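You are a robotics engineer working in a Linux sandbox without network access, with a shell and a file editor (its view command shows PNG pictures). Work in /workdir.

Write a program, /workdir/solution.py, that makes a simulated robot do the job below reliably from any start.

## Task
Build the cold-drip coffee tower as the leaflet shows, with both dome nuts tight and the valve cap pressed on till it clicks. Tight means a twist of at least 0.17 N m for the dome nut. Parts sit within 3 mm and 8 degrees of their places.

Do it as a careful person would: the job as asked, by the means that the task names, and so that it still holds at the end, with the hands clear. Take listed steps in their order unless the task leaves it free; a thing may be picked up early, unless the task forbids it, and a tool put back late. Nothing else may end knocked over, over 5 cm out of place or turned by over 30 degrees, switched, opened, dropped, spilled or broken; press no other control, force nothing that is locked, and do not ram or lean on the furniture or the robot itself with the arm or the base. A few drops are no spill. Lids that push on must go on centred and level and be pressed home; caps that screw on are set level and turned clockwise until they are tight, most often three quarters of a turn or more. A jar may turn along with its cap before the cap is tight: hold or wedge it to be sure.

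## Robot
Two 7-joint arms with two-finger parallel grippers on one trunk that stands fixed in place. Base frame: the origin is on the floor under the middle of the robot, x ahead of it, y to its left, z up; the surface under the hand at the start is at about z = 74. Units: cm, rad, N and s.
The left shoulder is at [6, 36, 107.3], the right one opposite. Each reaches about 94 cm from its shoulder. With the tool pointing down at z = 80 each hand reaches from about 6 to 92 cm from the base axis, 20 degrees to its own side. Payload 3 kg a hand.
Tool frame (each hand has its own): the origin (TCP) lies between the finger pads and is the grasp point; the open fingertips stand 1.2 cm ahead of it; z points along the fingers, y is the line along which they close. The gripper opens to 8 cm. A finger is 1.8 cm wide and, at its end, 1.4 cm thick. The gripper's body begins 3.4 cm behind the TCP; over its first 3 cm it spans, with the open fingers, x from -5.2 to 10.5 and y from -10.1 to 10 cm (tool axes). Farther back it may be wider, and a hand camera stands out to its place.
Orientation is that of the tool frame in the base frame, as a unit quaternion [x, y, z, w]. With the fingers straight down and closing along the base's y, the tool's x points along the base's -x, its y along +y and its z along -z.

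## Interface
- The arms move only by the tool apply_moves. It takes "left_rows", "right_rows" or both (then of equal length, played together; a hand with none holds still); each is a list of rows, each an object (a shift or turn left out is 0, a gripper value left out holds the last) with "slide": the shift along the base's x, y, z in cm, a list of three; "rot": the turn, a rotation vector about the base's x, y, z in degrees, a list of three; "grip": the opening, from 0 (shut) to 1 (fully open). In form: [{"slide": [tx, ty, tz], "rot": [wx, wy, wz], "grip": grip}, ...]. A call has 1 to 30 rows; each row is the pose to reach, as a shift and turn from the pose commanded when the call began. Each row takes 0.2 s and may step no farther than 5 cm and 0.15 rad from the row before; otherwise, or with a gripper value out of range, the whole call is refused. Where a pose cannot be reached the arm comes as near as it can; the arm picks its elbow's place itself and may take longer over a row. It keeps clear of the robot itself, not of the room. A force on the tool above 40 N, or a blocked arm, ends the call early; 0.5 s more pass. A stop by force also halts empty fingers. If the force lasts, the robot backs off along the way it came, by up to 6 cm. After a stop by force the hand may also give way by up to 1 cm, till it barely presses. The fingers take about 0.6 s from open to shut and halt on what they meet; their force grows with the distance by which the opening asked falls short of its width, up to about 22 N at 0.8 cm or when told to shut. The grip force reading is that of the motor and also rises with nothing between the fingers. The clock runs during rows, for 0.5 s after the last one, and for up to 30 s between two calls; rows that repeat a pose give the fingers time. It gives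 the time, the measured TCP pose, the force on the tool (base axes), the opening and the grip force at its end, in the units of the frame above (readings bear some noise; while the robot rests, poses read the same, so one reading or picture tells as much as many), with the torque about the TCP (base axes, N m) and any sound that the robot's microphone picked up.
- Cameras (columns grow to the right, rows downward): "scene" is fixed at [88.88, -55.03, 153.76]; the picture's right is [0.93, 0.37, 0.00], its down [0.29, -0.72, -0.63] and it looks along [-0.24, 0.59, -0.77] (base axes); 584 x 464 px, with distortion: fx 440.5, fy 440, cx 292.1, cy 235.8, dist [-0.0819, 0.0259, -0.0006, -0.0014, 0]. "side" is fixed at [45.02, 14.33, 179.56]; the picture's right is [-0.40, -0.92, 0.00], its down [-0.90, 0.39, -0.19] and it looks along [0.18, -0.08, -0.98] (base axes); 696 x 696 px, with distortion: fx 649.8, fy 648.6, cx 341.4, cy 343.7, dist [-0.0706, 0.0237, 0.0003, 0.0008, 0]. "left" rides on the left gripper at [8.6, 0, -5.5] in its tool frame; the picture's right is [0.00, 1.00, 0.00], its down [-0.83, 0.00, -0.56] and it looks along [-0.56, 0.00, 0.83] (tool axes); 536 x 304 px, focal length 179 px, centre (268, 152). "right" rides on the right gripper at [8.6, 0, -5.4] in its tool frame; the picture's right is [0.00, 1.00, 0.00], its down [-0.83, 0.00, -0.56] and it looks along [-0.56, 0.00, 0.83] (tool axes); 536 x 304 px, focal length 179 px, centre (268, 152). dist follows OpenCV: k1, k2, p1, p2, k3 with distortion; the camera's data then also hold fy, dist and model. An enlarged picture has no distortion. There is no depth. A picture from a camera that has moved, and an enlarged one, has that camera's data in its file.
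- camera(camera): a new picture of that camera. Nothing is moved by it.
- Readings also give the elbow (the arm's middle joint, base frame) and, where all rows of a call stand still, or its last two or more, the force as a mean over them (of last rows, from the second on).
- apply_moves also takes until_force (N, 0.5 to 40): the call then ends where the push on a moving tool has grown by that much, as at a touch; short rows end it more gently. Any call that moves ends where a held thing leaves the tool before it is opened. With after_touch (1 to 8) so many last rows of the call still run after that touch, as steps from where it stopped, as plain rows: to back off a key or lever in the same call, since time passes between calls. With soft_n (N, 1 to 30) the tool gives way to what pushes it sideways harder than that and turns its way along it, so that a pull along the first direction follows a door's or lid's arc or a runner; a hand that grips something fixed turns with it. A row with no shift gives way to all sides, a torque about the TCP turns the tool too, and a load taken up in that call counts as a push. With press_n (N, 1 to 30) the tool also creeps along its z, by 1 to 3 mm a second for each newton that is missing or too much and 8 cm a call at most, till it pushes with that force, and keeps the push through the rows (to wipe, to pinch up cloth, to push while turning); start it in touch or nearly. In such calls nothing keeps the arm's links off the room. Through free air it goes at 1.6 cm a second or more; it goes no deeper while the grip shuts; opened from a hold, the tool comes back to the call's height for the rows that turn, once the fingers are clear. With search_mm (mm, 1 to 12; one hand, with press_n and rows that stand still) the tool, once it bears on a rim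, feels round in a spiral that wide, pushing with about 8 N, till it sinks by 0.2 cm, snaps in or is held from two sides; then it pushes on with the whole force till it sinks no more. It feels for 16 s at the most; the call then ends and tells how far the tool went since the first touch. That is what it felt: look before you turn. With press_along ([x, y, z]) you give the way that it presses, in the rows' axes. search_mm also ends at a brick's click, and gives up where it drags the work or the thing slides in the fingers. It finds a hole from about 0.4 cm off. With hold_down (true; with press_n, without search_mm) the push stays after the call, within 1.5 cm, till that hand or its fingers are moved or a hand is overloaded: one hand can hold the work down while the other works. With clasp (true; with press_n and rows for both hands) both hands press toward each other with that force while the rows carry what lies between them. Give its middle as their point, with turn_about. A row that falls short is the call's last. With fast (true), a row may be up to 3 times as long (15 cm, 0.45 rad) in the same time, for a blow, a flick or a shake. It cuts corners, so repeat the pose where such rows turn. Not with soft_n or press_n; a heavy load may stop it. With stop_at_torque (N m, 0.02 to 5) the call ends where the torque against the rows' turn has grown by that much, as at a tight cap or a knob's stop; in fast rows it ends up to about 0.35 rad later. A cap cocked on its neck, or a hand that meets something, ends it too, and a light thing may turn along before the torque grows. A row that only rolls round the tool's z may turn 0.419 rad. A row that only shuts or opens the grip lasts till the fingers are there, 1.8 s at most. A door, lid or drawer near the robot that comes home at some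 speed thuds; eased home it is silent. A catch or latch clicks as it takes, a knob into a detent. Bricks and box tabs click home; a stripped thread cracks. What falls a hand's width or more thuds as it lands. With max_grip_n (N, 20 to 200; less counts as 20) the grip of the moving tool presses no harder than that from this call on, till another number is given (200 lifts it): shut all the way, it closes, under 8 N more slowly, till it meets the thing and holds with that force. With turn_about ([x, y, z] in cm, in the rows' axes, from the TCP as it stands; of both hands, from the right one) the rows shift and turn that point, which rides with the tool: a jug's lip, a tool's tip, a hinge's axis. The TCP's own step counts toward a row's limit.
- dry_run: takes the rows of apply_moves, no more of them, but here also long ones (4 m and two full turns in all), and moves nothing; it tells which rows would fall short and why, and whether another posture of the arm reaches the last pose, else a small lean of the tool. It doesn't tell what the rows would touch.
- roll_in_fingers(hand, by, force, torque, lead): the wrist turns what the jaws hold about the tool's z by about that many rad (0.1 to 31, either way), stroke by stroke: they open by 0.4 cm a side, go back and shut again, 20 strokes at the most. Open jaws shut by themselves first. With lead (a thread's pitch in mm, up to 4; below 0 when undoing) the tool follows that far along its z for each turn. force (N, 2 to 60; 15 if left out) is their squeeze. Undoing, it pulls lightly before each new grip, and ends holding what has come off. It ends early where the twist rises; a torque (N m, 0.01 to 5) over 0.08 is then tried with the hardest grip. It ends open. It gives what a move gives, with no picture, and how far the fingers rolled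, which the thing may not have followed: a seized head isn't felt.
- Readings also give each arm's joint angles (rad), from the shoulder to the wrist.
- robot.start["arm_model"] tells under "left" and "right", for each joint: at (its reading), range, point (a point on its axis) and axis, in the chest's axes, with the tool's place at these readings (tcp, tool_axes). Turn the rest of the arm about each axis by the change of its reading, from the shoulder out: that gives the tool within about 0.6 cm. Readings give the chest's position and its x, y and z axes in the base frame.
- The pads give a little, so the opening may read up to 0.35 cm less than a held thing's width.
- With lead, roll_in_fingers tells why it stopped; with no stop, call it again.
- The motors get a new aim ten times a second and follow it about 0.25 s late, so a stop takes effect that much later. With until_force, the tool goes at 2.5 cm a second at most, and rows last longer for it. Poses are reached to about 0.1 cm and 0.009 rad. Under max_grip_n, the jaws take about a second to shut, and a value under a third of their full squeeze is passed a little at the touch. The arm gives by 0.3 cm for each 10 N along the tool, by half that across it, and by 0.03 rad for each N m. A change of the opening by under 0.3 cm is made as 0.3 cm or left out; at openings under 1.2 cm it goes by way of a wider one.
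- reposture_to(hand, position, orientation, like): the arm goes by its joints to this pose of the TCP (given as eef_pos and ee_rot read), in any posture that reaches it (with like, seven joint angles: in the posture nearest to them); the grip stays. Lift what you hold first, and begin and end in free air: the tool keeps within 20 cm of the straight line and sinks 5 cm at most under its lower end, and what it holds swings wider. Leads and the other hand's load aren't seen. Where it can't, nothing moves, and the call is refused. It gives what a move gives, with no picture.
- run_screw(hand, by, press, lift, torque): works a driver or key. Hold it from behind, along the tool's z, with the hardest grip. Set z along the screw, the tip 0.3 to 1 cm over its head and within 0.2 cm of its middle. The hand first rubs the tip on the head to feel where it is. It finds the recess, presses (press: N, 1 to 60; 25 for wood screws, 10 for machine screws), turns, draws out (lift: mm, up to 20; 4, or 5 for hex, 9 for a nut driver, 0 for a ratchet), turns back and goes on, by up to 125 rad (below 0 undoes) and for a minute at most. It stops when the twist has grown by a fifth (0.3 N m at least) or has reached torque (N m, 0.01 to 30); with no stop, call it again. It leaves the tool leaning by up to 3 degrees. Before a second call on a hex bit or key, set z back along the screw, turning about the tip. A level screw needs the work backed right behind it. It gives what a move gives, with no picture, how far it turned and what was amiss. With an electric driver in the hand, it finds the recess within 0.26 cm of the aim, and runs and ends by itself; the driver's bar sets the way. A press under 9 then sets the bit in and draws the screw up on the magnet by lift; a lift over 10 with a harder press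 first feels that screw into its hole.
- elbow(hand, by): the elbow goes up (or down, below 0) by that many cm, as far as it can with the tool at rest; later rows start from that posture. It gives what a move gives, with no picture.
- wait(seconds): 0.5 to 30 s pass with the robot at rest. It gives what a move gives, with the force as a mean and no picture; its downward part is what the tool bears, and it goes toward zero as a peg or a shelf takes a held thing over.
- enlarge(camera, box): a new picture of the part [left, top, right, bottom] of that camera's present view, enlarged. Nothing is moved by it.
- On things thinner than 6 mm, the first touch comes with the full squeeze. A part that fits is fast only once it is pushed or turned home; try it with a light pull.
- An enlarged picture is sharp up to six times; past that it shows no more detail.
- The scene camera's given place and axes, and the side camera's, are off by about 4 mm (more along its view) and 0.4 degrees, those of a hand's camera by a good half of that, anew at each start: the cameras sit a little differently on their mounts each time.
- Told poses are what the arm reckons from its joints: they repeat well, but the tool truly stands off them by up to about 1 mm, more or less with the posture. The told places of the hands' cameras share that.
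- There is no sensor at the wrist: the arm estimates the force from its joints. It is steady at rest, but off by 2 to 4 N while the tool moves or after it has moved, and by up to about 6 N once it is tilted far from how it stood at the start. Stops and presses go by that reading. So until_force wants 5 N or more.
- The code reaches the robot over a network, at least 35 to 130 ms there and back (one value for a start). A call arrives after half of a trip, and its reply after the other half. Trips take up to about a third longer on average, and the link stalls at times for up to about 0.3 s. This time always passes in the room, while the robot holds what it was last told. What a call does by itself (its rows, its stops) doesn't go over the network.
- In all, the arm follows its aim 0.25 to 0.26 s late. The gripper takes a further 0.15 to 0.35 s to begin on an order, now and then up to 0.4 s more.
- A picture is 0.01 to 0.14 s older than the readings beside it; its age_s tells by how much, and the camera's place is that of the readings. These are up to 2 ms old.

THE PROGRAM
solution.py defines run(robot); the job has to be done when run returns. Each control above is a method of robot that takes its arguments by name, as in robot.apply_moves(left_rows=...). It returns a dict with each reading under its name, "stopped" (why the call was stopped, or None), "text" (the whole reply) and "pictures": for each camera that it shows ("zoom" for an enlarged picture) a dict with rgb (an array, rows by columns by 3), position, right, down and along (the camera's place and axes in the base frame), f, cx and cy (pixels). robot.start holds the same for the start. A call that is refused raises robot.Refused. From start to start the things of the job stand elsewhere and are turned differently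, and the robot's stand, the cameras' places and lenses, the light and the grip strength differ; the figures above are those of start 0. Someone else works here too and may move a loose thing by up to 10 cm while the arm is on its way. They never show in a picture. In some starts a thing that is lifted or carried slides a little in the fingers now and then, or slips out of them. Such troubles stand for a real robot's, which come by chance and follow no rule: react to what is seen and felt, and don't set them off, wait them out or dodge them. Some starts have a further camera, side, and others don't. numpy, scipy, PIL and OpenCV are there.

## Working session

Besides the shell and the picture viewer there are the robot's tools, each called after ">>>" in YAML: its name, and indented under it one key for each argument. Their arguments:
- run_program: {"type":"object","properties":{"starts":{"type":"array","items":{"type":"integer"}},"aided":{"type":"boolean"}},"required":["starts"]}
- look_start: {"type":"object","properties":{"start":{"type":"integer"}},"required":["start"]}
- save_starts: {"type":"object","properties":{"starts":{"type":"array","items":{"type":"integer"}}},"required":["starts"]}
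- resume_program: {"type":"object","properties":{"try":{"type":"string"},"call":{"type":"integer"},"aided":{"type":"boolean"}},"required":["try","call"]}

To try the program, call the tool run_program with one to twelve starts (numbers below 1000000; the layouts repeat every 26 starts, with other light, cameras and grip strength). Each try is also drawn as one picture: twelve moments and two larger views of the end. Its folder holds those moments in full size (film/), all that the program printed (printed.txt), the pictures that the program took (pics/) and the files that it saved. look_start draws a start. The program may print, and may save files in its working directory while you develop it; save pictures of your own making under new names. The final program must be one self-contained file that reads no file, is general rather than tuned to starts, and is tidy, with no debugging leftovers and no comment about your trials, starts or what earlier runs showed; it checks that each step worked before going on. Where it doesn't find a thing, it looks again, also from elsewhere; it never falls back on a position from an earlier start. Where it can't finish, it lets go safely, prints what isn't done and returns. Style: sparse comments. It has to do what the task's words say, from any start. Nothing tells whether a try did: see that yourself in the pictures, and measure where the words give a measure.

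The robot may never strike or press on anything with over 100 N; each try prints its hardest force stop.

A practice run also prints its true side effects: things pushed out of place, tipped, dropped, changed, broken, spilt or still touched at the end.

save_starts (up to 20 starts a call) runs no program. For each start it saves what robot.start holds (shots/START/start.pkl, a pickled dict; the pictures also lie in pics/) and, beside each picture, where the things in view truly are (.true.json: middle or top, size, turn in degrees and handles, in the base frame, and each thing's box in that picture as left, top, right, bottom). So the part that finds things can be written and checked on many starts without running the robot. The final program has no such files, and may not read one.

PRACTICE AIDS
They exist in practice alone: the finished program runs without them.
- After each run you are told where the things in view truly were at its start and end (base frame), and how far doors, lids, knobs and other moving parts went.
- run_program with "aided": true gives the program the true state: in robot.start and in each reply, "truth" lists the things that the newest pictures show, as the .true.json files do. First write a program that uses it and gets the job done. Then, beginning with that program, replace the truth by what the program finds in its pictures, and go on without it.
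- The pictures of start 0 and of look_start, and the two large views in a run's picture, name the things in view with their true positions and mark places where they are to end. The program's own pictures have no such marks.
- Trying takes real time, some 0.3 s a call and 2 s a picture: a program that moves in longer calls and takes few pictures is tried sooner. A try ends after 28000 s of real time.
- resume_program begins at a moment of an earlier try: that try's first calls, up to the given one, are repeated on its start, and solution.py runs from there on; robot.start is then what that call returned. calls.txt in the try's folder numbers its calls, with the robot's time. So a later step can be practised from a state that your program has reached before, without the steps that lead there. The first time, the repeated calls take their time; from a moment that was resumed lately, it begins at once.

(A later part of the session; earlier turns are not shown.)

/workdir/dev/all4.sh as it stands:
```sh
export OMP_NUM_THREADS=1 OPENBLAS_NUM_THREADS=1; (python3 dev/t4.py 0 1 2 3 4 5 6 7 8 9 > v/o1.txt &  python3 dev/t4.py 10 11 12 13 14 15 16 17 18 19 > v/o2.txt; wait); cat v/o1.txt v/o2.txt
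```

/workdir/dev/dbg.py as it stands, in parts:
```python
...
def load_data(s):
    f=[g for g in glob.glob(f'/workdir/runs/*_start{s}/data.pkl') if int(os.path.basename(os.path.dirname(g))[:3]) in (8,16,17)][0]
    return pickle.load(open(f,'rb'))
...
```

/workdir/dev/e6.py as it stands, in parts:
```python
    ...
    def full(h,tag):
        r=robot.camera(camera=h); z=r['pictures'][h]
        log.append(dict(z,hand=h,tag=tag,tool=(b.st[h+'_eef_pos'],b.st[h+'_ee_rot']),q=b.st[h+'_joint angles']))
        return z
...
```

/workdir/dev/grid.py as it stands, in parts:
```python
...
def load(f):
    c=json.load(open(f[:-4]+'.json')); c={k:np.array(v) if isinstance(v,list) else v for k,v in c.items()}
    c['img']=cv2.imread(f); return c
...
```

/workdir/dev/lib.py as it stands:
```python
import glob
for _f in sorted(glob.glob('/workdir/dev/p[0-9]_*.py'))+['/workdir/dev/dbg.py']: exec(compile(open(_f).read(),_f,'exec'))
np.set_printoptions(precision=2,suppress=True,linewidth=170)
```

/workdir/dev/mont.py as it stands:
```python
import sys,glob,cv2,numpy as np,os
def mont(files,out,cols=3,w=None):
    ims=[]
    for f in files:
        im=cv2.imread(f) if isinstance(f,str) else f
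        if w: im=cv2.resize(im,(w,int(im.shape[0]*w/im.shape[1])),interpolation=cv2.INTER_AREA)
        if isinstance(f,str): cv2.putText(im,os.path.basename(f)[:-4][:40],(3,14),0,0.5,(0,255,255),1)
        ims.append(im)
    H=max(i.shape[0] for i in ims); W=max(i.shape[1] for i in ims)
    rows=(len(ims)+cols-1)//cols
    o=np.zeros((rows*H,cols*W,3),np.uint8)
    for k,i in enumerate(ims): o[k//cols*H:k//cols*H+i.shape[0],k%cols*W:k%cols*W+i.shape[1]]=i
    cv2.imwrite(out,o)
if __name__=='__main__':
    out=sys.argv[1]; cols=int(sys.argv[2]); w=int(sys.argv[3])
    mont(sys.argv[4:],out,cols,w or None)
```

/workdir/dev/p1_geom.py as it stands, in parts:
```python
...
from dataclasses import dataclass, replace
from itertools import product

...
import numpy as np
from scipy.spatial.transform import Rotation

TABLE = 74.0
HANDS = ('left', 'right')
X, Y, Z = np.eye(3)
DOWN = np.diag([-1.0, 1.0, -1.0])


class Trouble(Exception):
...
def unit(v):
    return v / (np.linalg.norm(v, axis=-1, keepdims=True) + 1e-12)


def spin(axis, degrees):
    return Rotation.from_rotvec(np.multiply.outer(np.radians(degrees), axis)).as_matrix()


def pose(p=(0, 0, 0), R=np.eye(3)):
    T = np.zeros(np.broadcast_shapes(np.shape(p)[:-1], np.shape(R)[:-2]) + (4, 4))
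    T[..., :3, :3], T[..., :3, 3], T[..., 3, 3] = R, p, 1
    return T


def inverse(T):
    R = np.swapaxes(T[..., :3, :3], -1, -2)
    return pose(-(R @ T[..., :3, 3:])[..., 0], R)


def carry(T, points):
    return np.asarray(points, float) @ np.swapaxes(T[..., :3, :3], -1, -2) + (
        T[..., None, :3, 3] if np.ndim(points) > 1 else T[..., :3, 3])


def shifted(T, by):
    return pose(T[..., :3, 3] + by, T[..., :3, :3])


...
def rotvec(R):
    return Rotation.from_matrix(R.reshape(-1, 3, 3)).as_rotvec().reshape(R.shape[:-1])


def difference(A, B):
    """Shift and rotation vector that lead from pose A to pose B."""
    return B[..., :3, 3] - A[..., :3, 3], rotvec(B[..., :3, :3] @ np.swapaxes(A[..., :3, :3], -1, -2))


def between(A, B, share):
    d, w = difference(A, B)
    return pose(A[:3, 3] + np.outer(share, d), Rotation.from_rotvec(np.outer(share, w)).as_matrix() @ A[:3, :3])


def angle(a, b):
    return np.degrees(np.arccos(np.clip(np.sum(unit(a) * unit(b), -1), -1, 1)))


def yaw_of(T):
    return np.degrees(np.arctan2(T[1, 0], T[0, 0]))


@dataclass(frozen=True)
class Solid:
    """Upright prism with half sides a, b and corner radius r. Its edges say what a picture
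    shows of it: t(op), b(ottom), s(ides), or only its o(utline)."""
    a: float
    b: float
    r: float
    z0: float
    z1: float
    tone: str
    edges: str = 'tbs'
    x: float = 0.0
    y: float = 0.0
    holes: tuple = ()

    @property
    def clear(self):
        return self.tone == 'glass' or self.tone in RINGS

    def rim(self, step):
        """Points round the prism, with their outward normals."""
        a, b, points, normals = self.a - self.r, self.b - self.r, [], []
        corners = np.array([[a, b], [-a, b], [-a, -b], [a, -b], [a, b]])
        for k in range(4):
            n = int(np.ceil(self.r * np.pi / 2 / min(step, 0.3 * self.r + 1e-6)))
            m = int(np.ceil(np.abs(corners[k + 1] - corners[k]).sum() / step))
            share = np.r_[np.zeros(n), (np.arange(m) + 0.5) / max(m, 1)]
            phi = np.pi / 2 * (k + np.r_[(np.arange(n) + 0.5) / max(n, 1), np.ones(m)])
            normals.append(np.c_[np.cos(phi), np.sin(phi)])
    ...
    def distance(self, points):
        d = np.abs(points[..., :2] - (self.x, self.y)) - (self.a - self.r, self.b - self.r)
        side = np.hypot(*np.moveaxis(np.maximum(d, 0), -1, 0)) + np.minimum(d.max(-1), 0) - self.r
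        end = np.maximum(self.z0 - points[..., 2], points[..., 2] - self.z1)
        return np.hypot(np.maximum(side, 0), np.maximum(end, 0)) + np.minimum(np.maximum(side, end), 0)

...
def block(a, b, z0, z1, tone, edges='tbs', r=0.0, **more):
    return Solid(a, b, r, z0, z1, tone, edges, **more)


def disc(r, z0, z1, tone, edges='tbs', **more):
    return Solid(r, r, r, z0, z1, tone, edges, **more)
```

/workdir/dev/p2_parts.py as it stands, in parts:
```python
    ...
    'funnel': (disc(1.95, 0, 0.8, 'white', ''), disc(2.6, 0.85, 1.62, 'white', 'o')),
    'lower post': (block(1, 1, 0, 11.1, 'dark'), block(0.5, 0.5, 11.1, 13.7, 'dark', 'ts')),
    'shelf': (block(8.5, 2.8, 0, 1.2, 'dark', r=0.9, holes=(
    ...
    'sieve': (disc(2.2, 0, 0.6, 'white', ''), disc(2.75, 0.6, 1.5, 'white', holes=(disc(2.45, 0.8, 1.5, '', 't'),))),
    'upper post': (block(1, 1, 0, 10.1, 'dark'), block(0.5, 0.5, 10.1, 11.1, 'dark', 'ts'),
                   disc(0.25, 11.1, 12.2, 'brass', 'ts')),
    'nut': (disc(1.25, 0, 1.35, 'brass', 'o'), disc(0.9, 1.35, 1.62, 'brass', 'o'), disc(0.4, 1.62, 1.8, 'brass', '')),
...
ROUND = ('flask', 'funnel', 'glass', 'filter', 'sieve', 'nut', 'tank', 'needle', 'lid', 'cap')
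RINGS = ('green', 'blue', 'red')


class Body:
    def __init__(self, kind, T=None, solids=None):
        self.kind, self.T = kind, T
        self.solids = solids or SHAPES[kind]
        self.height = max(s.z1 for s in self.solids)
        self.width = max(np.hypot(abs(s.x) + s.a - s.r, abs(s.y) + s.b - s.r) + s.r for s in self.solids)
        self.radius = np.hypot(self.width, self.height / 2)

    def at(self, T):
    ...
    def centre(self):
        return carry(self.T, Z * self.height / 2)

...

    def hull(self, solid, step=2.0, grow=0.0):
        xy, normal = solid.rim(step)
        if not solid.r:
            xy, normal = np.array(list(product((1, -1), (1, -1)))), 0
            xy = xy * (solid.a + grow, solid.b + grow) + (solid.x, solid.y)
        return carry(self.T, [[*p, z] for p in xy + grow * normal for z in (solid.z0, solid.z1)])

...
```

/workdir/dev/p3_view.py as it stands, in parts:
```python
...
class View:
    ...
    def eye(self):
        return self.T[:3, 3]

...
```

```bash
cd /workdir; cat > dev/p5_arm.py <<'E'


# ---------------------------------------------------------------- the arms

EASY_POSTURE = np.array([0.0, 0.0, 0.0, 2.2, 0.0, 1.0, -0.6])


class Arm:
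    """Joint model of one arm, for many postures at once."""

    def __init__(self, start, hand):
        model = start['arm_model'][hand]
        chest = pose(start['chest position'], np.array(start['chest axes']).T)
        self.at, (self.low, self.high) = np.array(model['at']), np.array(model['range']).T
        self.points, self.axes = carry(chest, model['point']), unit(np.array(model['axis']) @ chest[:3, :3].T)
        self.tool = chest @ pose(model['tcp'], np.array(model['tool_axes']).T)
        self.cross = np.array([np.cross(np.eye(3), axis) for axis in self.axes])

    def chain(self, q):
        """Tool poses, and the points and axes of the joints."""
        R, p, points, axes = np.tile(np.eye(3), (len(q), 1, 1)), np.zeros((len(q), 3)), [], []
        for point, axis, K, turn in zip(self.points, self.axes, self.cross, (q - self.at).T[..., None, None]):
            points.append(R @ point + p)
            axes.append(R @ axis)
            R = R @ (np.eye(3) + np.sin(turn) * K + (1 - np.cos(turn)) * (K @ K))
            p = points[-1] - R @ point
        return pose(p, R) @ self.tool, np.stack(points, 1), np.stack(axes, 1)
E
python3 - <<'E'
exec(open('/workdir/dev/lib.py').read())
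D=load_data(1); st=D['start']; m=st['arm_model']['right']; print({k:np.array(v).tolist() for k,v in m.items()})
for h in HANDS:
    A=Arm(st,h)
    for tag,r in D['path']:
        q=np.array([r[h+'_joint angles']]); T,P,_=A.chain(q); Tt=pose(r[h+'_eef_pos'],Rotation.from_quat(r[h+'_ee_rot']).as_matrix())
        d,w=difference(T[0],Tt)
        if h=='right': print(tag,q[0],np.array(r[h+'_eef_pos']),'err %.2f %.2f'%(np.linalg.norm(d),np.degrees(np.linalg.norm(w))),np.array(r[h+'_elbow']),P[0,3])
E
```

```text
{'at': [0.10524, -0.08971, 0.09303, 2.23734, 0.00995, 0.99379, 0.19268], 'range': [[-2.86234, 2.86234], [-1.72788, 1.72788], [-2.86234, 2.86234], [0.10472, 3.03687], [-2.86234, 2.86234], [-0.57596, 3.12414], [-3.64774, 2.07694]], 'point': [[6.0, -36.0, 0.0], [6.0, -36.0, 0.0], [3.19, -36.3, 31.47], [11.24, -34.68, 32.21], [47.23, -27.57, 18.17], [47.23, -27.57, 18.17], [55.86, -25.89, 7.47]], 'axis': [[0.0, 0.0, 1.0], [-0.1051, 0.9945, 0.0], [-0.0891, -0.0094, 0.996], [-0.1967, 0.9804, -0.0083], [0.8225, 0.1604, -0.5456], [-0.1913, 0.9815, 0.0001], [-0.0001, 0.0001, -1.0]], 'slides': [False, False, False, False, False, False, False], 'tcp': [55.86, -25.89, -2.53], 'tool_axes': [[-1.0, 0.0002, 0.0001], [0.0002, 1.0, 0.0001], [-0.0001, 0.0001, -1.0]]}
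start [ 0.1  -0.09  0.09  2.24  0.01  0.99  0.19] [ 55.87 -25.87 104.76] err 0.06 0.05 [ 11.3 -34.7 139.5] [ 11.28 -34.69 139.51]
both [ 0.28 -0.22  0.31  2.18  0.07  1.18  0.55] [ 45.98  -8.01 112.01] err 0.02 0.08 [  5.89 -33.4  139.88] [  5.97 -33.4  139.86]
both [ 0.02 -0.48 -0.15  2.42 -0.07  1.2  -0.09] [ 46.01 -42.04 112.02] err 0.02 0.05 [ -1.29 -37.3  139.12] [ -1.32 -37.36 139.1 ]
both [ 0.15  0.09  0.02  1.82 -0.    1.22  0.17] [ 63.99 -25.97 112.03] err 0.08 0.11 [ 16.98 -34.11 138.  ] [ 17.01 -34.18 138.  ]
both [-0.04 -0.52 -0.19  2.45 -0.1   1.21 -0.17] [ 43.98 -46.   111.97] err 0.04 0.03 [ -2.81 -37.22 138.68] [ -2.78 -37.23 138.73]
left [-0.04 -0.52 -0.19  2.45 -0.1   1.21 -0.17] [ 44.01 -45.96 111.97] err 0.02 0.09 [ -2.81 -37.22 138.68] [ -2.77 -37.22 138.73]
left [-0.04 -0.52 -0.19  2.45 -0.1   1.21 -0.17] [ 44.01 -45.96 111.97] err 0.02 0.09 [ -2.81 -37.22 138.68] [ -2.77 -37.22 138.73]
left [-0.04 -0.52 -0.19  2.45 -0.1   1.21 -0.17] [ 44.01 -45.97 111.96] err 0.03 0.09 [ -2.81 -37.22 138.68] [ -2.77 -37.22 138.73]
left [-0.04 -0.52 -0.19  2.45 -0.1   1.21 -0.17] [ 44.01 -45.97 111.96] err 0.03 0.09 [ -2.81 -37.22 138.68] [ -2.77 -37.22 138.73]
left [-0.04 -0.52 -0.19  2.45 -0.1   1.21 -0.17] [ 44.02 -45.97 111.96] err 0.03 0.09 [ -2.81 -37.22 138.68] [ -2.77 -37.22 138.73]
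left [-0.04 -0.52 -0.19  2.45 -0.1   1.21 -0.17] [ 44.02 -45.97 111.96] err 0.03 0.09 [ -2.81 -37.22 138.68] [ -2.77 -37.22 138.73]
left [-0.04 -0.52 -0.19  2.45 -0.1   1.21 -0.17] [ 44.02 -45.96 111.96] err 0.05 0.06 [ -2.81 -37.22 138.68] [ -2.77 -37.22 138.73]
left [-0.04 -0.52 -0.19  2.45 -0.1   1.21 -0.17] [ 44.02 -45.96 111.96] err 0.05 0.06 [ -2.81 -37.22 138.68] [ -2.77 -37.22 138.73]
left [-0.04 -0.52 -0.19  2.45 -0.1   1.21 -0.17] [ 44.02 -45.97 111.96] err 0.03 0.09 [ -2.81 -37.22 138.68] [ -2.77 -37.22 138.73]
left [-0.04 -0.52 -0.19  2.45 -0.1   1.21 -0.17] [ 44.02 -45.97 111.96] err 0.03 0.09 [ -2.81 -37.22 138.68] [ -2.77 -37.22 138.73]
left [-0.04 -0.52 -0.19  2.45 -0.1   1.21 -0.17] [ 44.01 -45.98 111.96] err 0.04 0.09 [ -2.81 -37.22 138.68] [ -2.77 -37.22 138.73]
left [-0.04 -0.52 -0.19  2.45 -0.1   1.21 -0.17] [ 44.01 -45.98 111.96] err 0.04 0.09 [ -2.81 -37.22 138.68] [ -2.77 -37.22 138.73]
both [ 0.25  0.48  0.1   1.32 -0.05  1.34  0.35] [ 72.27 -13.55 110.  ] err 0.03 0.06 [ 26.98 -29.69 131.49] [ 27.04 -29.76 131.5 ]
right [ 0.44  0.94 -0.02  0.9   0.01  1.3   1.3 ] [77.3  -3.43 96.04] err 0.06 0.20 [ 33.6 -23.2 119.2] [ 33.62 -23.2  119.16]
right [ 0.44  0.94 -0.02  0.9   0.01  1.3   1.3 ] [77.3  -3.43 96.04] err 0.06 0.20 [ 33.6 -23.2 119.2] [ 33.62 -23.2  119.16]
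right [ 0.32  0.95  0.2   0.9  -0.17  1.3  -0.22] [77.33 -3.54 96.01] err 0.11 0.17 [ 34.31 -24.78 119.11] [ 34.33 -24.78 119.08]
right [ 0.32  0.95  0.2   0.9  -0.17  1.3  -0.22] [77.33 -3.54 96.01] err 0.11 0.17 [ 34.31 -24.78 119.11] [ 34.33 -24.78 119.08]
right [ 0.23  0.98  0.41  0.9  -0.35  1.32 -1.71] [77.28 -3.5  95.96] err 0.08 0.15 [ 35.   -25.99 118.61] [ 34.97 -26.03 118.64]
right [ 0.23  0.98  0.41  0.9  -0.35  1.32 -1.71] [77.28 -3.5  95.96] err 0.08 0.15 [ 35.   -25.99 118.61] [ 34.97 -26.03 118.64]
right [ 0.33  1.04  0.33  0.51 -0.28  1.61 -1.22] [ 77.21  -3.54 105.58] err 0.04 0.05 [ 34.7 -23.5 116.6] [ 34.68 -23.46 116.65]
right [ 0.33  1.04  0.33  0.51 -0.28  1.61 -1.22] [ 77.21  -3.54 105.58] err 0.04 0.05 [ 34.7 -23.5 116.6] [ 34.68 -23.46 116.65]
right [ 0.42  0.99  0.02  0.56 -0.01  1.59 -0.68] [ 77.04  -3.62 106.27] err 0.06 0.10 [ 34.21 -23.2  117.8 ] [ 34.18 -23.25 117.81]
right [ 0.42  0.99  0.02  0.56 -0.01  1.59 -0.68] [ 77.04  -3.62 106.27] err 0.06 0.10 [ 34.21 -23.2  117.8 ] [ 34.18 -23.25 117.81]
right [ 0.81  0.34 -0.31  2.   -0.28  0.45  0.77] [64.83 -3.53 98.06] err 0.06 0.18 [ 20.2  -24.61 134.39] [ 20.2  -24.65 134.43]
right [ 0.81  0.34 -0.31  2.   -0.28  0.45  0.77] [64.83 -3.53 98.06] err 0.06 0.18 [ 20.2  -24.61 134.39] [ 20.2  -24.65 134.43]
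repost [ 0.02 -0.35  0.01  2.37  0.    1.12  0.02] [ 49.98 -35.01 110.01] err 0.04 0.07 [  2.91 -36.01 139.81] [  2.96 -36.01 139.82]
```

```bash
cd /workdir
python3 - <<'E'
s=open('dev/p2_parts.py').read()
s=s.replace("(block(1, 1, 0, 11.1, 'dark'), block(0.5, 0.5, 11.1, 13.7, 'dark', 'ts'))","(block(1, 1, 0, 11.0, 'dark'), block(0.5, 0.5, 11.0, 13.7, 'dark', 'ts'))")
s=s.replace("""(block(1, 1, 0, 10.1, 'dark'), block(0.5, 0.5, 10.1, 11.1, 'dark', 'ts'),
                   disc(0.25, 11.1, 12.2""","""(block(1, 1, 0, 10.0, 'dark'), block(0.5, 0.5, 10.0, 11.0, 'dark', 'ts'),
                   disc(0.25, 11.0, 12.2""")
s=s.replace('''    def hull(self''','''    def skin(self):
        return np.vstack([carry(self.T, np.insert(s.rim(1.5)[0][::2 if s.r == s.a else 1], 2, z, 1))
                          for s in self.solids for z in np.linspace(s.z0, s.z1, 2 + int((s.z1 - s.z0) / 2.5))])

    def hull(self''')
s=s.replace('''class Body:''','''

@dataclass(frozen=True)
class Grip:
    """Width between the pads, heights to hold at, and how far the part goes into its seat."""
    width: float
    heights: tuple
    depth: float
    gap: float = 1.6


GRIPS = {
    'flask': Grip(5.8, (5.0, 5.6, 3.5), 1.2), 'funnel': Grip(5.2, (1.6, 1.9), 0.8),
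    'lower post': Grip(2.0, (10.6, 8.0), 1.5, 1.0), 'shelf': Grip(5.6, (1.45, 1.7), 2.7),
    'glass': Grip(5.2, (6.8, 7.6, 4.4), 2.6), 'filter': Grip(1.36, (4.7,), 4.0, 0.9),
    'sieve': Grip(5.5, (1.55, 1.85), 0.6), 'upper post': Grip(2.0, (9.5, 7.0), 1.5, 1.0),
    'nut': Grip(2.5, (1.65,), 0.6, 1.2), 'tank': Grip(5.8, (8.0, 8.8, 5.0), 2.6),
    'needle': Grip(1.2, (10.2, 8.5), 8.4, 1.2), 'lid': Grip(5.8, (1.95, 2.15), 3.1),
    'cap': Grip(2.4, (1.45, 1.75), 1.0),
}
# The leaflet's steps: each part with its place over the base, along it and above the table.
STEPS = (('flask', 0, 2.3), ('funnel', 0, 9.3), ('lower post', 1, 2.8), ('lower post', -1, 2.8),
         ('shelf', 0, 13.8), ('glass', 0, 12.4), ('filter', 0, 15.45), ('sieve', 0, 20.2),
         ('upper post', 1, 15.0), ('upper post', -1, 15.0), ('shelf', 0, 25.0), ('nut', 1, 26.2),
         ('nut', -1, 26.2), ('tank', 0, 23.6), ('needle', 0, 24.8), ('lid', 0, 32.5), ('cap', 0, 34.6))


class Body:''').replace("RINGS = ('green', 'blue', 'red')\n\n\n\n","RINGS = ('green', 'blue', 'red')\n\n")
open('dev/p2_parts.py','w').write(s)
s=open('dev/p5_arm.py').read()
s+='''
    def follow(self, T, q, rounds):
        """Joints that bring the tool to the poses T, going on from q as the arm itself would."""
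        for _ in range(rounds):
            tool, points, axes = self.chain(q)
            shift, turn = difference(tool, T)
            error = np.c_[shift / 30, turn]
            error *= np.minimum(1, 0.4 / (np.linalg.norm(error, axis=1, keepdims=True) + 1e-9))
            J = np.concatenate([np.cross(axes, tool[:, None, :3, 3] - points) / 30, axes], 2)
            dq = J @ np.linalg.solve(np.swapaxes(J, 1, 2) @ J + 0.002 * np.eye(6), error[..., None])
            q = np.clip(q + dq[..., 0], self.low, self.high)
        return q

    def ease(self, T, q):
        """How far the joints stay from their limits and from a stretched arm; below 0 where T is not reached."""
        shift, turn = difference(self.chain(q)[0], T)
        room = np.minimum(np.minimum(q - self.low, self.high - q).min(1) - 0.08, q[:, 3] - 0.68)
        return np.where(np.linalg.norm(np.c_[shift, 30 * turn], axis=1) < 0.3, room, -1.0)

    def balls(self, q):
        """Centres and radii of balls that cover the arm from above the elbow down to the flange."""
        tool, points, axes = self.chain(q)
        shoulder, elbow, wrist = points[:, 1], points[:, 3], points[:, 4]
        flange = tool[:, :3, 3] - 20.7 * tool[:, :3, 2]
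        centres = [(shoulder + elbow) / 2] + [elbow + k * (wrist - elbow) for k in np.linspace(0, 1, 7)]
        centres += [wrist + k * axes[:, 5] for k in (-4.5, 4.5)] + [(wrist + flange) / 2]
        centres += [flange + k * tool[:, :3, 2] for k in (-4, 0, 4)]
        return np.stack(centres, 1), np.array([8.5] * 3 + [8.0] * 3 + [7.5, 6.5, 6.5, 6.5, 6.0, 5.8, 5.5, 5.3])


def hand_balls(opening):
    """Balls that cover the gripper with its camera, in the tool frame: x, y, z, radius."""
    w, balls = opening / 2, []
    for side in (1, -1):
        balls += [(x, side * (w + 0.72), z, 0.72) for x in (-0.2, 0.2) for z in (0.5, -0.4)]
        balls += [(x, side * (w + y), 1.2, 0.0) for x in (-0.85, 0.85) for y in (0.05, 1.3)]
        balls += [(0, side * (w + 1.1), -1.5, 0.95), (0, side * (w + 1.45), -2.6, 1.1)]
    balls += [(x, y, -4.5, 1.0) for x in (-1.4, 0, 1.4) for y in np.linspace(-9, 9, 13) if x or abs(y) < 3.1]
    balls += [(0, y, z, 2.9) for y in np.linspace(-7.6, 7.6, 5) for z in (-6.5, -9.5, -12.0)]
    balls += [(-3.8, y, z, 1.8) for y in (-0.5, 0.5) for z in (-5.5, -7.0)]
    balls += [(8.9, y, -6.6, 2.6) for y in (-0.9, 0.9)] + [(7.5, 0, -9.5, 2.6), (4.5, 0, -12, 2.8)]
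    return np.array(balls)


def hand_body(T, opening):
    """The fingers, as far as they hide things from the hand's camera."""
    w = opening / 2
    return Body('hand', T @ pose(-3.4 * Z), tuple(solid for side in (1, -1) for solid in (
        block(0.95, 0.78, 2.3, 4.7, '', y=side * (w + 0.72)), block(1.1, 1.3, 0, 2.3, '', y=side * (w + 1.35)))))


class Scene:
    """What a hand has to keep clear of."""

    def __init__(self, bodies, balls=np.zeros((0, 4))):
        self.bodies, self.balls = bodies, balls

    def clearance(self, centres, radii):
        """The least gap for each of several sets of balls, counted up to 3 cm."""
        gaps = np.minimum(centres[..., 2] - radii - TABLE + 0.15, 3.0)
        radii = np.broadcast_to(radii, gaps.shape)
        for body in self.bodies:
            near = np.sum(np.square(centres - body.centre), -1) < np.square(body.radius + radii + 3)
            if near.any():
                gaps[near] = np.minimum(gaps[near], body.distance(centres[near]) - radii[near])
        if len(self.balls):
            apart = cdist(centres.reshape(-1, 3), self.balls[:, :3]) - self.balls[:, 3] - 0.8
            gaps = np.minimum(gaps, apart.min(1).reshape(gaps.shape) - radii)
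        return gaps.min(-1)
'''
open('dev/p5_arm.py','w').write(s)
s=open('dev/p1_geom.py').read()
s=s.replace("from scipy.spatial.transform","from scipy.spatial.distance import cdist\nfrom scipy.spatial.transform")
s=s.replace('''    return Rotation.from_matrix(R.reshape(-1, 3, 3)).as_rotvec().reshape(R.shape[:-1])''','''    return Rotation.from_matrix(R.reshape(-1, 3, 3)).as_rotvec().reshape(R.shape[:-1])''')
open('dev/p1_geom.py','w').write(s)
E
python3 - <<'E'
exec(open('/workdir/dev/lib.py').read())
D=load_data(1); st=D['start']; A=Arm(st,'right'); h='right'
q=np.array([D['path'][0][1][h+'_joint angles']]); T0=A.chain(q)[0][0]
for tag,r in D['path']:
    Tt=pose(r[h+'_eef_pos'],Rotation.from_quat(r[h+'_ee_rot']).as_matrix())
    if np.abs(Tt-T0).max()<.3: continue
    for T in between(T0,Tt,np.linspace(0,1,9)[1:]): q=A.follow(T[None],q,2)
    q=A.follow(Tt[None],q,3); T0=Tt
    print(q[0],np.array(r[h+'_joint angles'])-q[0],A.ease(Tt[None],q))
N=1000; T=np.tile(Tt,(N,1,1)); q=np.tile(EASY_POSTURE,(N,1)); t=time.time(); A.follow(T,q,10); print((time.time()-t)/10)
t=time.time(); rotvec(T[:,:3,:3]); print(time.time()-t); print(A.chain(EASY_POSTURE[None])[0])
E
```

```text
[ 0.28 -0.22  0.31  2.18  0.07  1.18  0.55] [-0.  0.  0. -0. -0.  0. -0.] [0.78]
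[ 0.02 -0.48 -0.15  2.42 -0.07  1.2  -0.08] [-0.  0.  0. -0.  0.  0. -0.] [0.54]
[ 0.16  0.09  0.01  1.83 -0.    1.22  0.17] [-0.01  0.    0.01 -0.   -0.   -0.    0.  ] [1.13]
[-0.03 -0.52 -0.2   2.45 -0.11  1.21 -0.16] [-0.01  0.    0.01 -0.    0.01 -0.   -0.01] [0.5]
[ 0.26  0.48  0.09  1.32 -0.04  1.34  0.35] [-0.01  0.    0.01 -0.   -0.    0.    0.  ] [0.64]
[ 0.44  0.94 -0.02  0.91  0.02  1.3   1.3 ] [-0.  0.  0. -0. -0.  0.  0.] [0.23]
[ 0.32  0.95  0.21  0.91 -0.18  1.3  -0.21] [ 0.  0. -0. -0.  0.  0. -0.] [0.23]
[ 0.22  0.98  0.42  0.89 -0.37  1.33 -1.71] [ 0.01 -0.   -0.01  0.    0.01 -0.   -0.  ] [0.21]
[ 0.32  1.02  0.35  0.54 -0.29  1.6  -1.22] [ 0.01  0.01 -0.02 -0.03  0.01  0.01 -0.01] [-0.14]
[ 0.33  1.    0.29  0.56 -0.24  1.59 -0.63] [ 0.09 -0.01 -0.28 -0.    0.23 -0.01 -0.05] [-0.12]
[ 0.47  0.33  0.05  1.99 -0.5   0.49  0.92] [ 0.35  0.01 -0.36  0.02  0.22 -0.04 -0.15] [0.97]
[ 0.13 -0.35 -0.1   2.37 -0.04  1.12  0.05] [-0.12  0.    0.11 -0.    0.04 -0.   -0.03] [0.59]
0.0057320833206176754
0.0008611679077148438
[[[ -0.82  -0.56  -0.06  57.74]
  [ -0.56   0.83   0.   -35.99]
  [  0.05   0.03  -1.   101.8 ]
  [  0.     0.     0.     1.  ]]]
```

```bash
cd /workdir; cat > dev/p6_plan.py <<'E'


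# ---------------------------------------------------------------- planning

BACK_OFF = 6.0
FEW_PITCHES = (0, 10, -10, 20, -20)
ALL_PITCHES = FEW_PITCHES + tuple(sign * pitch for pitch in range(30, 121, 15) for sign in (1, -1))


@dataclass
class Transfer:
    cost: float
    hand: str
    hold: np.ndarray
    seat: np.ndarray


def backed(T, by):
    return T @ pose(-by * Z)


@cache
def holds_of(kind, pitches):
    """Tool poses in a part's frame, by way of holding it and by turn round it, and the cost of each way."""
    grip, body, ways, costs = GRIPS[kind], Body(kind, np.eye(4)), [], []
    palm = np.array([ball for ball in hand_balls(grip.width) if ball[2] < -4])
    for (rank, height), pitch in product(enumerate(grip.heights), pitches):
        for back in (0, 0.45, 0.8) if abs(pitch) >= 30 and body.height > 5 else (0,):
            T = backed(pose(height * Z, spin(Y, pitch) @ DOWN), back)
            if np.min(body.distance(carry(T, palm[:, :3])) - palm[:, 3]) > 0.3:
                ways.append(T)
                costs.append(0.4 * rank + back)
    turns = np.arange(0, 360, 15 if kind in ROUND else 180 if kind == 'shelf' else 90)
    return pose(R=spin(Z, turns)) @ np.array(ways)[:, None], np.array(costs)


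class Planner:
    def __init__(self, start):
        self.arms = {hand: Arm(start, hand) for hand in HANDS}
        self.home, self.home_joints = {}, {}
        for hand, side in zip(HANDS, (1, -1)):
            self.home[hand] = pose((40, 46 * side, 112), spin(Z, -50 * side) @ DOWN)
            self.home_joints[hand] = self.arms[hand].follow(self.home[hand][None], EASY_POSTURE[None], 30)[0]
        self.clutter = None

    def joints(self, hand, T):
        """The postures in which the arm comes to these poses from its home."""
        home, q = self.home[hand], np.tile(self.home_joints[hand], (len(T), 1))
        shift, turn = difference(home, T)
        for share in np.linspace(0, 1, 8)[1:]:
            on_the_way = pose(home[:3, 3] + share * shift, Rotation.from_rotvec(share * turn).as_matrix() @ home[:3, :3])
            q = self.arms[hand].follow(on_the_way, q, 1 if share < 1 else 6)
        return q

    def robot_balls(self, hand, q, opening):
        T, _, _ = self.arms[hand].chain(q[None])
        (centres, radii), balls = self.arms[hand].balls(q[None]), hand_balls(opening)
        return np.vstack([np.c_[centres[0], radii], np.c_[carry(T[0], balls[:, :3]), balls[:, 3]]])

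    def rate(self, hand, T, scene, opening, rise):
        """What it costs to work at each pose, with room to come in along the fingers and to rise; and the joints."""
        arm, balls = self.arms[hand], hand_balls(opening)
        cost, joints = np.full(len(T), np.inf), np.zeros((len(T), 7))
        near = np.linalg.norm(backed(T, 20.7)[:, :3, 3] - arm.points[1], axis=1) < 81
        keep = np.flatnonzero(near & (Scene([]).clearance(carry(T, balls[:, :3]), balls[:, 3]) > 0.2))
        gap, ease = np.full((2, len(T)), 9.0)
        for k, at in enumerate((T, backed(T, BACK_OFF / 2), backed(T, BACK_OFF), shifted(T, rise * Z))):
            if len(keep):
                gap[keep] = np.minimum(gap[keep], scene.clearance(carry(at[keep], balls[:, :3]), balls[:, 3]))
                keep = keep[gap[keep] > 0.2]
            if len(keep) and k != 1:
                q = arm.follow(at[keep], joints[keep], 4) if k else self.joints(hand, at[keep])
                joints[keep] = joints[keep] if k else q
                ease[keep] = np.minimum(ease[keep], arm.ease(at[keep], q))
                gap[keep] = np.minimum(gap[keep], scene.clearance(*arm.balls(q)))
                keep = keep[(gap[keep] > 0.2) & (ease[keep] > 0)]
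        lean = angle(T[keep, :3, 2], -Z)
        sight = 90 - angle(T[keep, :3, :3] @ CAMERA_AXIS, -Z)
        cost[keep] = ((lean / 25) ** 1.5 + 0.4 / gap[keep] + 4 * np.maximum(0.35 - ease[keep], 0)
                      + np.maximum(35 - sight, 0) / 12 + np.maximum(sight - 72, 0) / 15)
        if self.clutter and len(keep):
            cost[keep] += 3 * np.maximum(0.5 - self.clutter.clearance(carry(T[keep], balls[:, :3]), balls[:, 3]), 0)
        return cost, joints

    def table(self, hand, part, scene, pitches, rise):
        """The rating of all holds on a part."""
        holds, _ = holds_of(part.kind, pitches)
        grip = GRIPS[part.kind]
        cost, q = self.rate(hand, (part.T @ holds).reshape(-1, 4, 4), scene, grip.width + grip.gap, rise)
        return cost.reshape(holds.shape[:2]), q[:, 6].reshape(holds.shape[:2])

    def pair(self, hand, seat, picks, places, pitches):
        """The best ways to bring a part to its seat, from the ratings of the holds at both ends."""
        holds, own = holds_of(seat.kind, pitches)
        roll = np.abs(picks[1][:, :, None] - places[1][:, None])
        cost = own[:, None, None] + picks[0][:, :, None] + places[0][:, None] + np.where(roll < 2.7, roll / 6, np.inf)
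        found = []
        for way in np.argsort(cost.min((1, 2)))[:4]:
            i, j = np.unravel_index(cost[way].argmin(), cost[way].shape)
            if np.isfinite(cost[way, i, j]):
                hold = holds[way, i]
                found.append(Transfer(cost[way, i, j], hand, hold, seat.T @ holds[way, j] @ inverse(hold)))
        return found

    def transfers(self, part, seat, before, after, hands=HANDS):
        """Ways to take the part in one scene and seat it in another, best first."""
        rise = GRIPS[part.kind].depth + 1.5
        for pitches in (FEW_PITCHES, ALL_PITCHES):
            found = []
            for hand in hands:
                picks = self.table(hand, part, before, pitches, LIFT)
                if np.isfinite(picks[0]).any():
                    found += self.pair(hand, seat, picks, self.table(hand, seat, after, pitches, rise), pitches)
            found.sort(key=lambda transfer: transfer.cost)
            if found and found[0].cost < 6:
                break
        return found
E
python3 - <<'E'
s=open('/workdir/dev/p1_geom.py').read()
s=s.replace("from itertools","from functools import cache\nfrom itertools")
s=s.replace("DOWN = np.diag([-1.0, 1.0, -1.0])\n","DOWN = np.diag([-1.0, 1.0, -1.0])\nCAMERA_AT, CAMERA_AXIS = np.array([8.6, 0, -5.5]), np.array([-0.562, 0, 0.827])\n")
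open('/workdir/dev/p1_geom.py','w').write(s)
s=open('/workdir/dev/p6_plan.py').read()
s=s.replace("BACK_OFF = 6.0\n","BACK_OFF, LIFT = 6.0, 4.5\n")
open('/workdir/dev/p6_plan.py','w').write(s)
E
cat >> dev/dbg.py <<'E'
def world_of(s):
    K=[Body(k,T) for k,T in pickle.load(open('/workdir/dev/found%d.pkl'%s,'rb'))]
    r=[b for b in K if b.kind=='full rack'][0]; K.remove(r); K.append(Body('rack',r.T))
    K+=[Body(k,r.T@pose((x,0,z))) for k,x,z in RACKED]
    return K
def describe(t,part):
    P=part.T@t.hold; Q=t.seat@t.hold
    return '%s c%.1f lean %d/%d'%(t.hand[0],t.cost,angle(P[:3,2],-Z),angle(Q[:3,2],-Z))
E
cat > dev/t6.py <<'E'
exec(open('/workdir/dev/lib.py').read())
for s in map(int,sys.argv[1:]):
    D=load_data(s); P=Planner(D['start']); K=world_of(s); base=K[0]; loose=[b for b in K if b.kind in GRIPS]; fixed=[b for b in K if b.kind not in GRIPS]
    t=time.time(); line=''
    for kind,side,z in STEPS:
        seat=Body(kind,base.T@pose((side*POST_X,0,z))); best=None
        for part in [b for b in loose if b.kind==kind]:
            sc=Scene(fixed+[b for b in loose if b is not part]); F=P.transfers(part,seat,sc,sc)
            if best is None or F and (not best[0] or F[0].cost<best[0][0].cost): best=(F,part)
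        F,part=best; loose.remove(part); fixed.append(seat)
        if not F: line+=' | %s NONE (%d,%d)'%(kind,*part.centre[:2])
        elif F[0].cost>5.5: line+=' | %s %s'%(kind,describe(F[0],part))
    print(s,'base(%d,%d,%d)'%(*base.centre[:2],yaw_of(base.T)),'%.0fs'%(time.time()-t),line,flush=True)
E
cat > dev/all.sh <<'E'
export OMP_NUM_THREADS=1 OPENBLAS_NUM_THREADS=1; (python3 dev/$1.py 0 1 2 3 4 5 6 7 8 9 > v/o1.txt 2>&1 &  python3 dev/$1.py 10 11 12 13 14 15 16 17 18 19 > v/o2.txt 2>&1; wait); cat v/o1.txt v/o2.txt
E
sh dev/all.sh t6
```

```text
0 base(70,0,21) 3s  | filter NONE (53,-8)
1 base(77,-3,94) 3s  | glass l c7.6 lean 33/75 | filter NONE (62,-2)
2 base(67,-3,7) 3s  | filter NONE (42,-13)
3 base(56,-3,89) 3s  | filter NONE (43,-21) | cap l c7.1 lean 30/30
4 base(63,-1,89) 4s  | filter NONE (50,-3) | tank l c6.2 lean 30/30
5 base(64,0,87) 4s  | shelf NONE (56,-29) | filter NONE (49,-10) | tank r c6.7 lean 45/45
6 base(73,-2,57) 3s  | filter NONE (58,-13) | tank NONE (88,17)
7 base(72,-4,91) 3s  | filter NONE (60,-12) | tank NONE (86,0)
8 base(75,-10,168) 2s  | filter NONE (57,0)
9 base(62,1,84) 3s  | filter NONE (50,27)
10 base(63,-3,21) 3s  | glass l c6.2 lean 27/60 | filter NONE (54,-20)
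11 base(64,6,45) 3s  | filter NONE (41,27)
12 base(68,1,86) 3s  | filter NONE (58,21) | sieve NONE (81,4) | tank NONE (88,21)
13 base(60,-15,90) 3s  | filter NONE (46,-34) | sieve NONE (80,-15) | cap l c8.2 lean 45/45
14 base(69,-4,90) 3s  | filter NONE (59,11) | cap NONE (84,-11)
15 base(46,-3,103) 3s  | filter NONE (60,-18) | shelf NONE (57,-32)
16 base(64,15,89) 3s  | glass NONE (85,47) | filter NONE (48,0) | sieve r c7.3 lean 30/30 | shelf NONE (51,-16)
17 base(76,6,85) 3s  | lower post r c6.6 lean 30/30 | filter NONE (63,6) | upper post r c6.7 lean 30/30 | shelf NONE (65,-15) | tank NONE (94,29)
18 base(68,-8,90) 3s  | filter NONE (47,-1) | sieve r c7.5 lean 30/30 | cap NONE (78,-2)
19 base(73,-3,87) 3s  | glass l c10.7 lean 15/89 | filter NONE (52,-16) | lid NONE (84,0) | cap NONE (88,-11)
```

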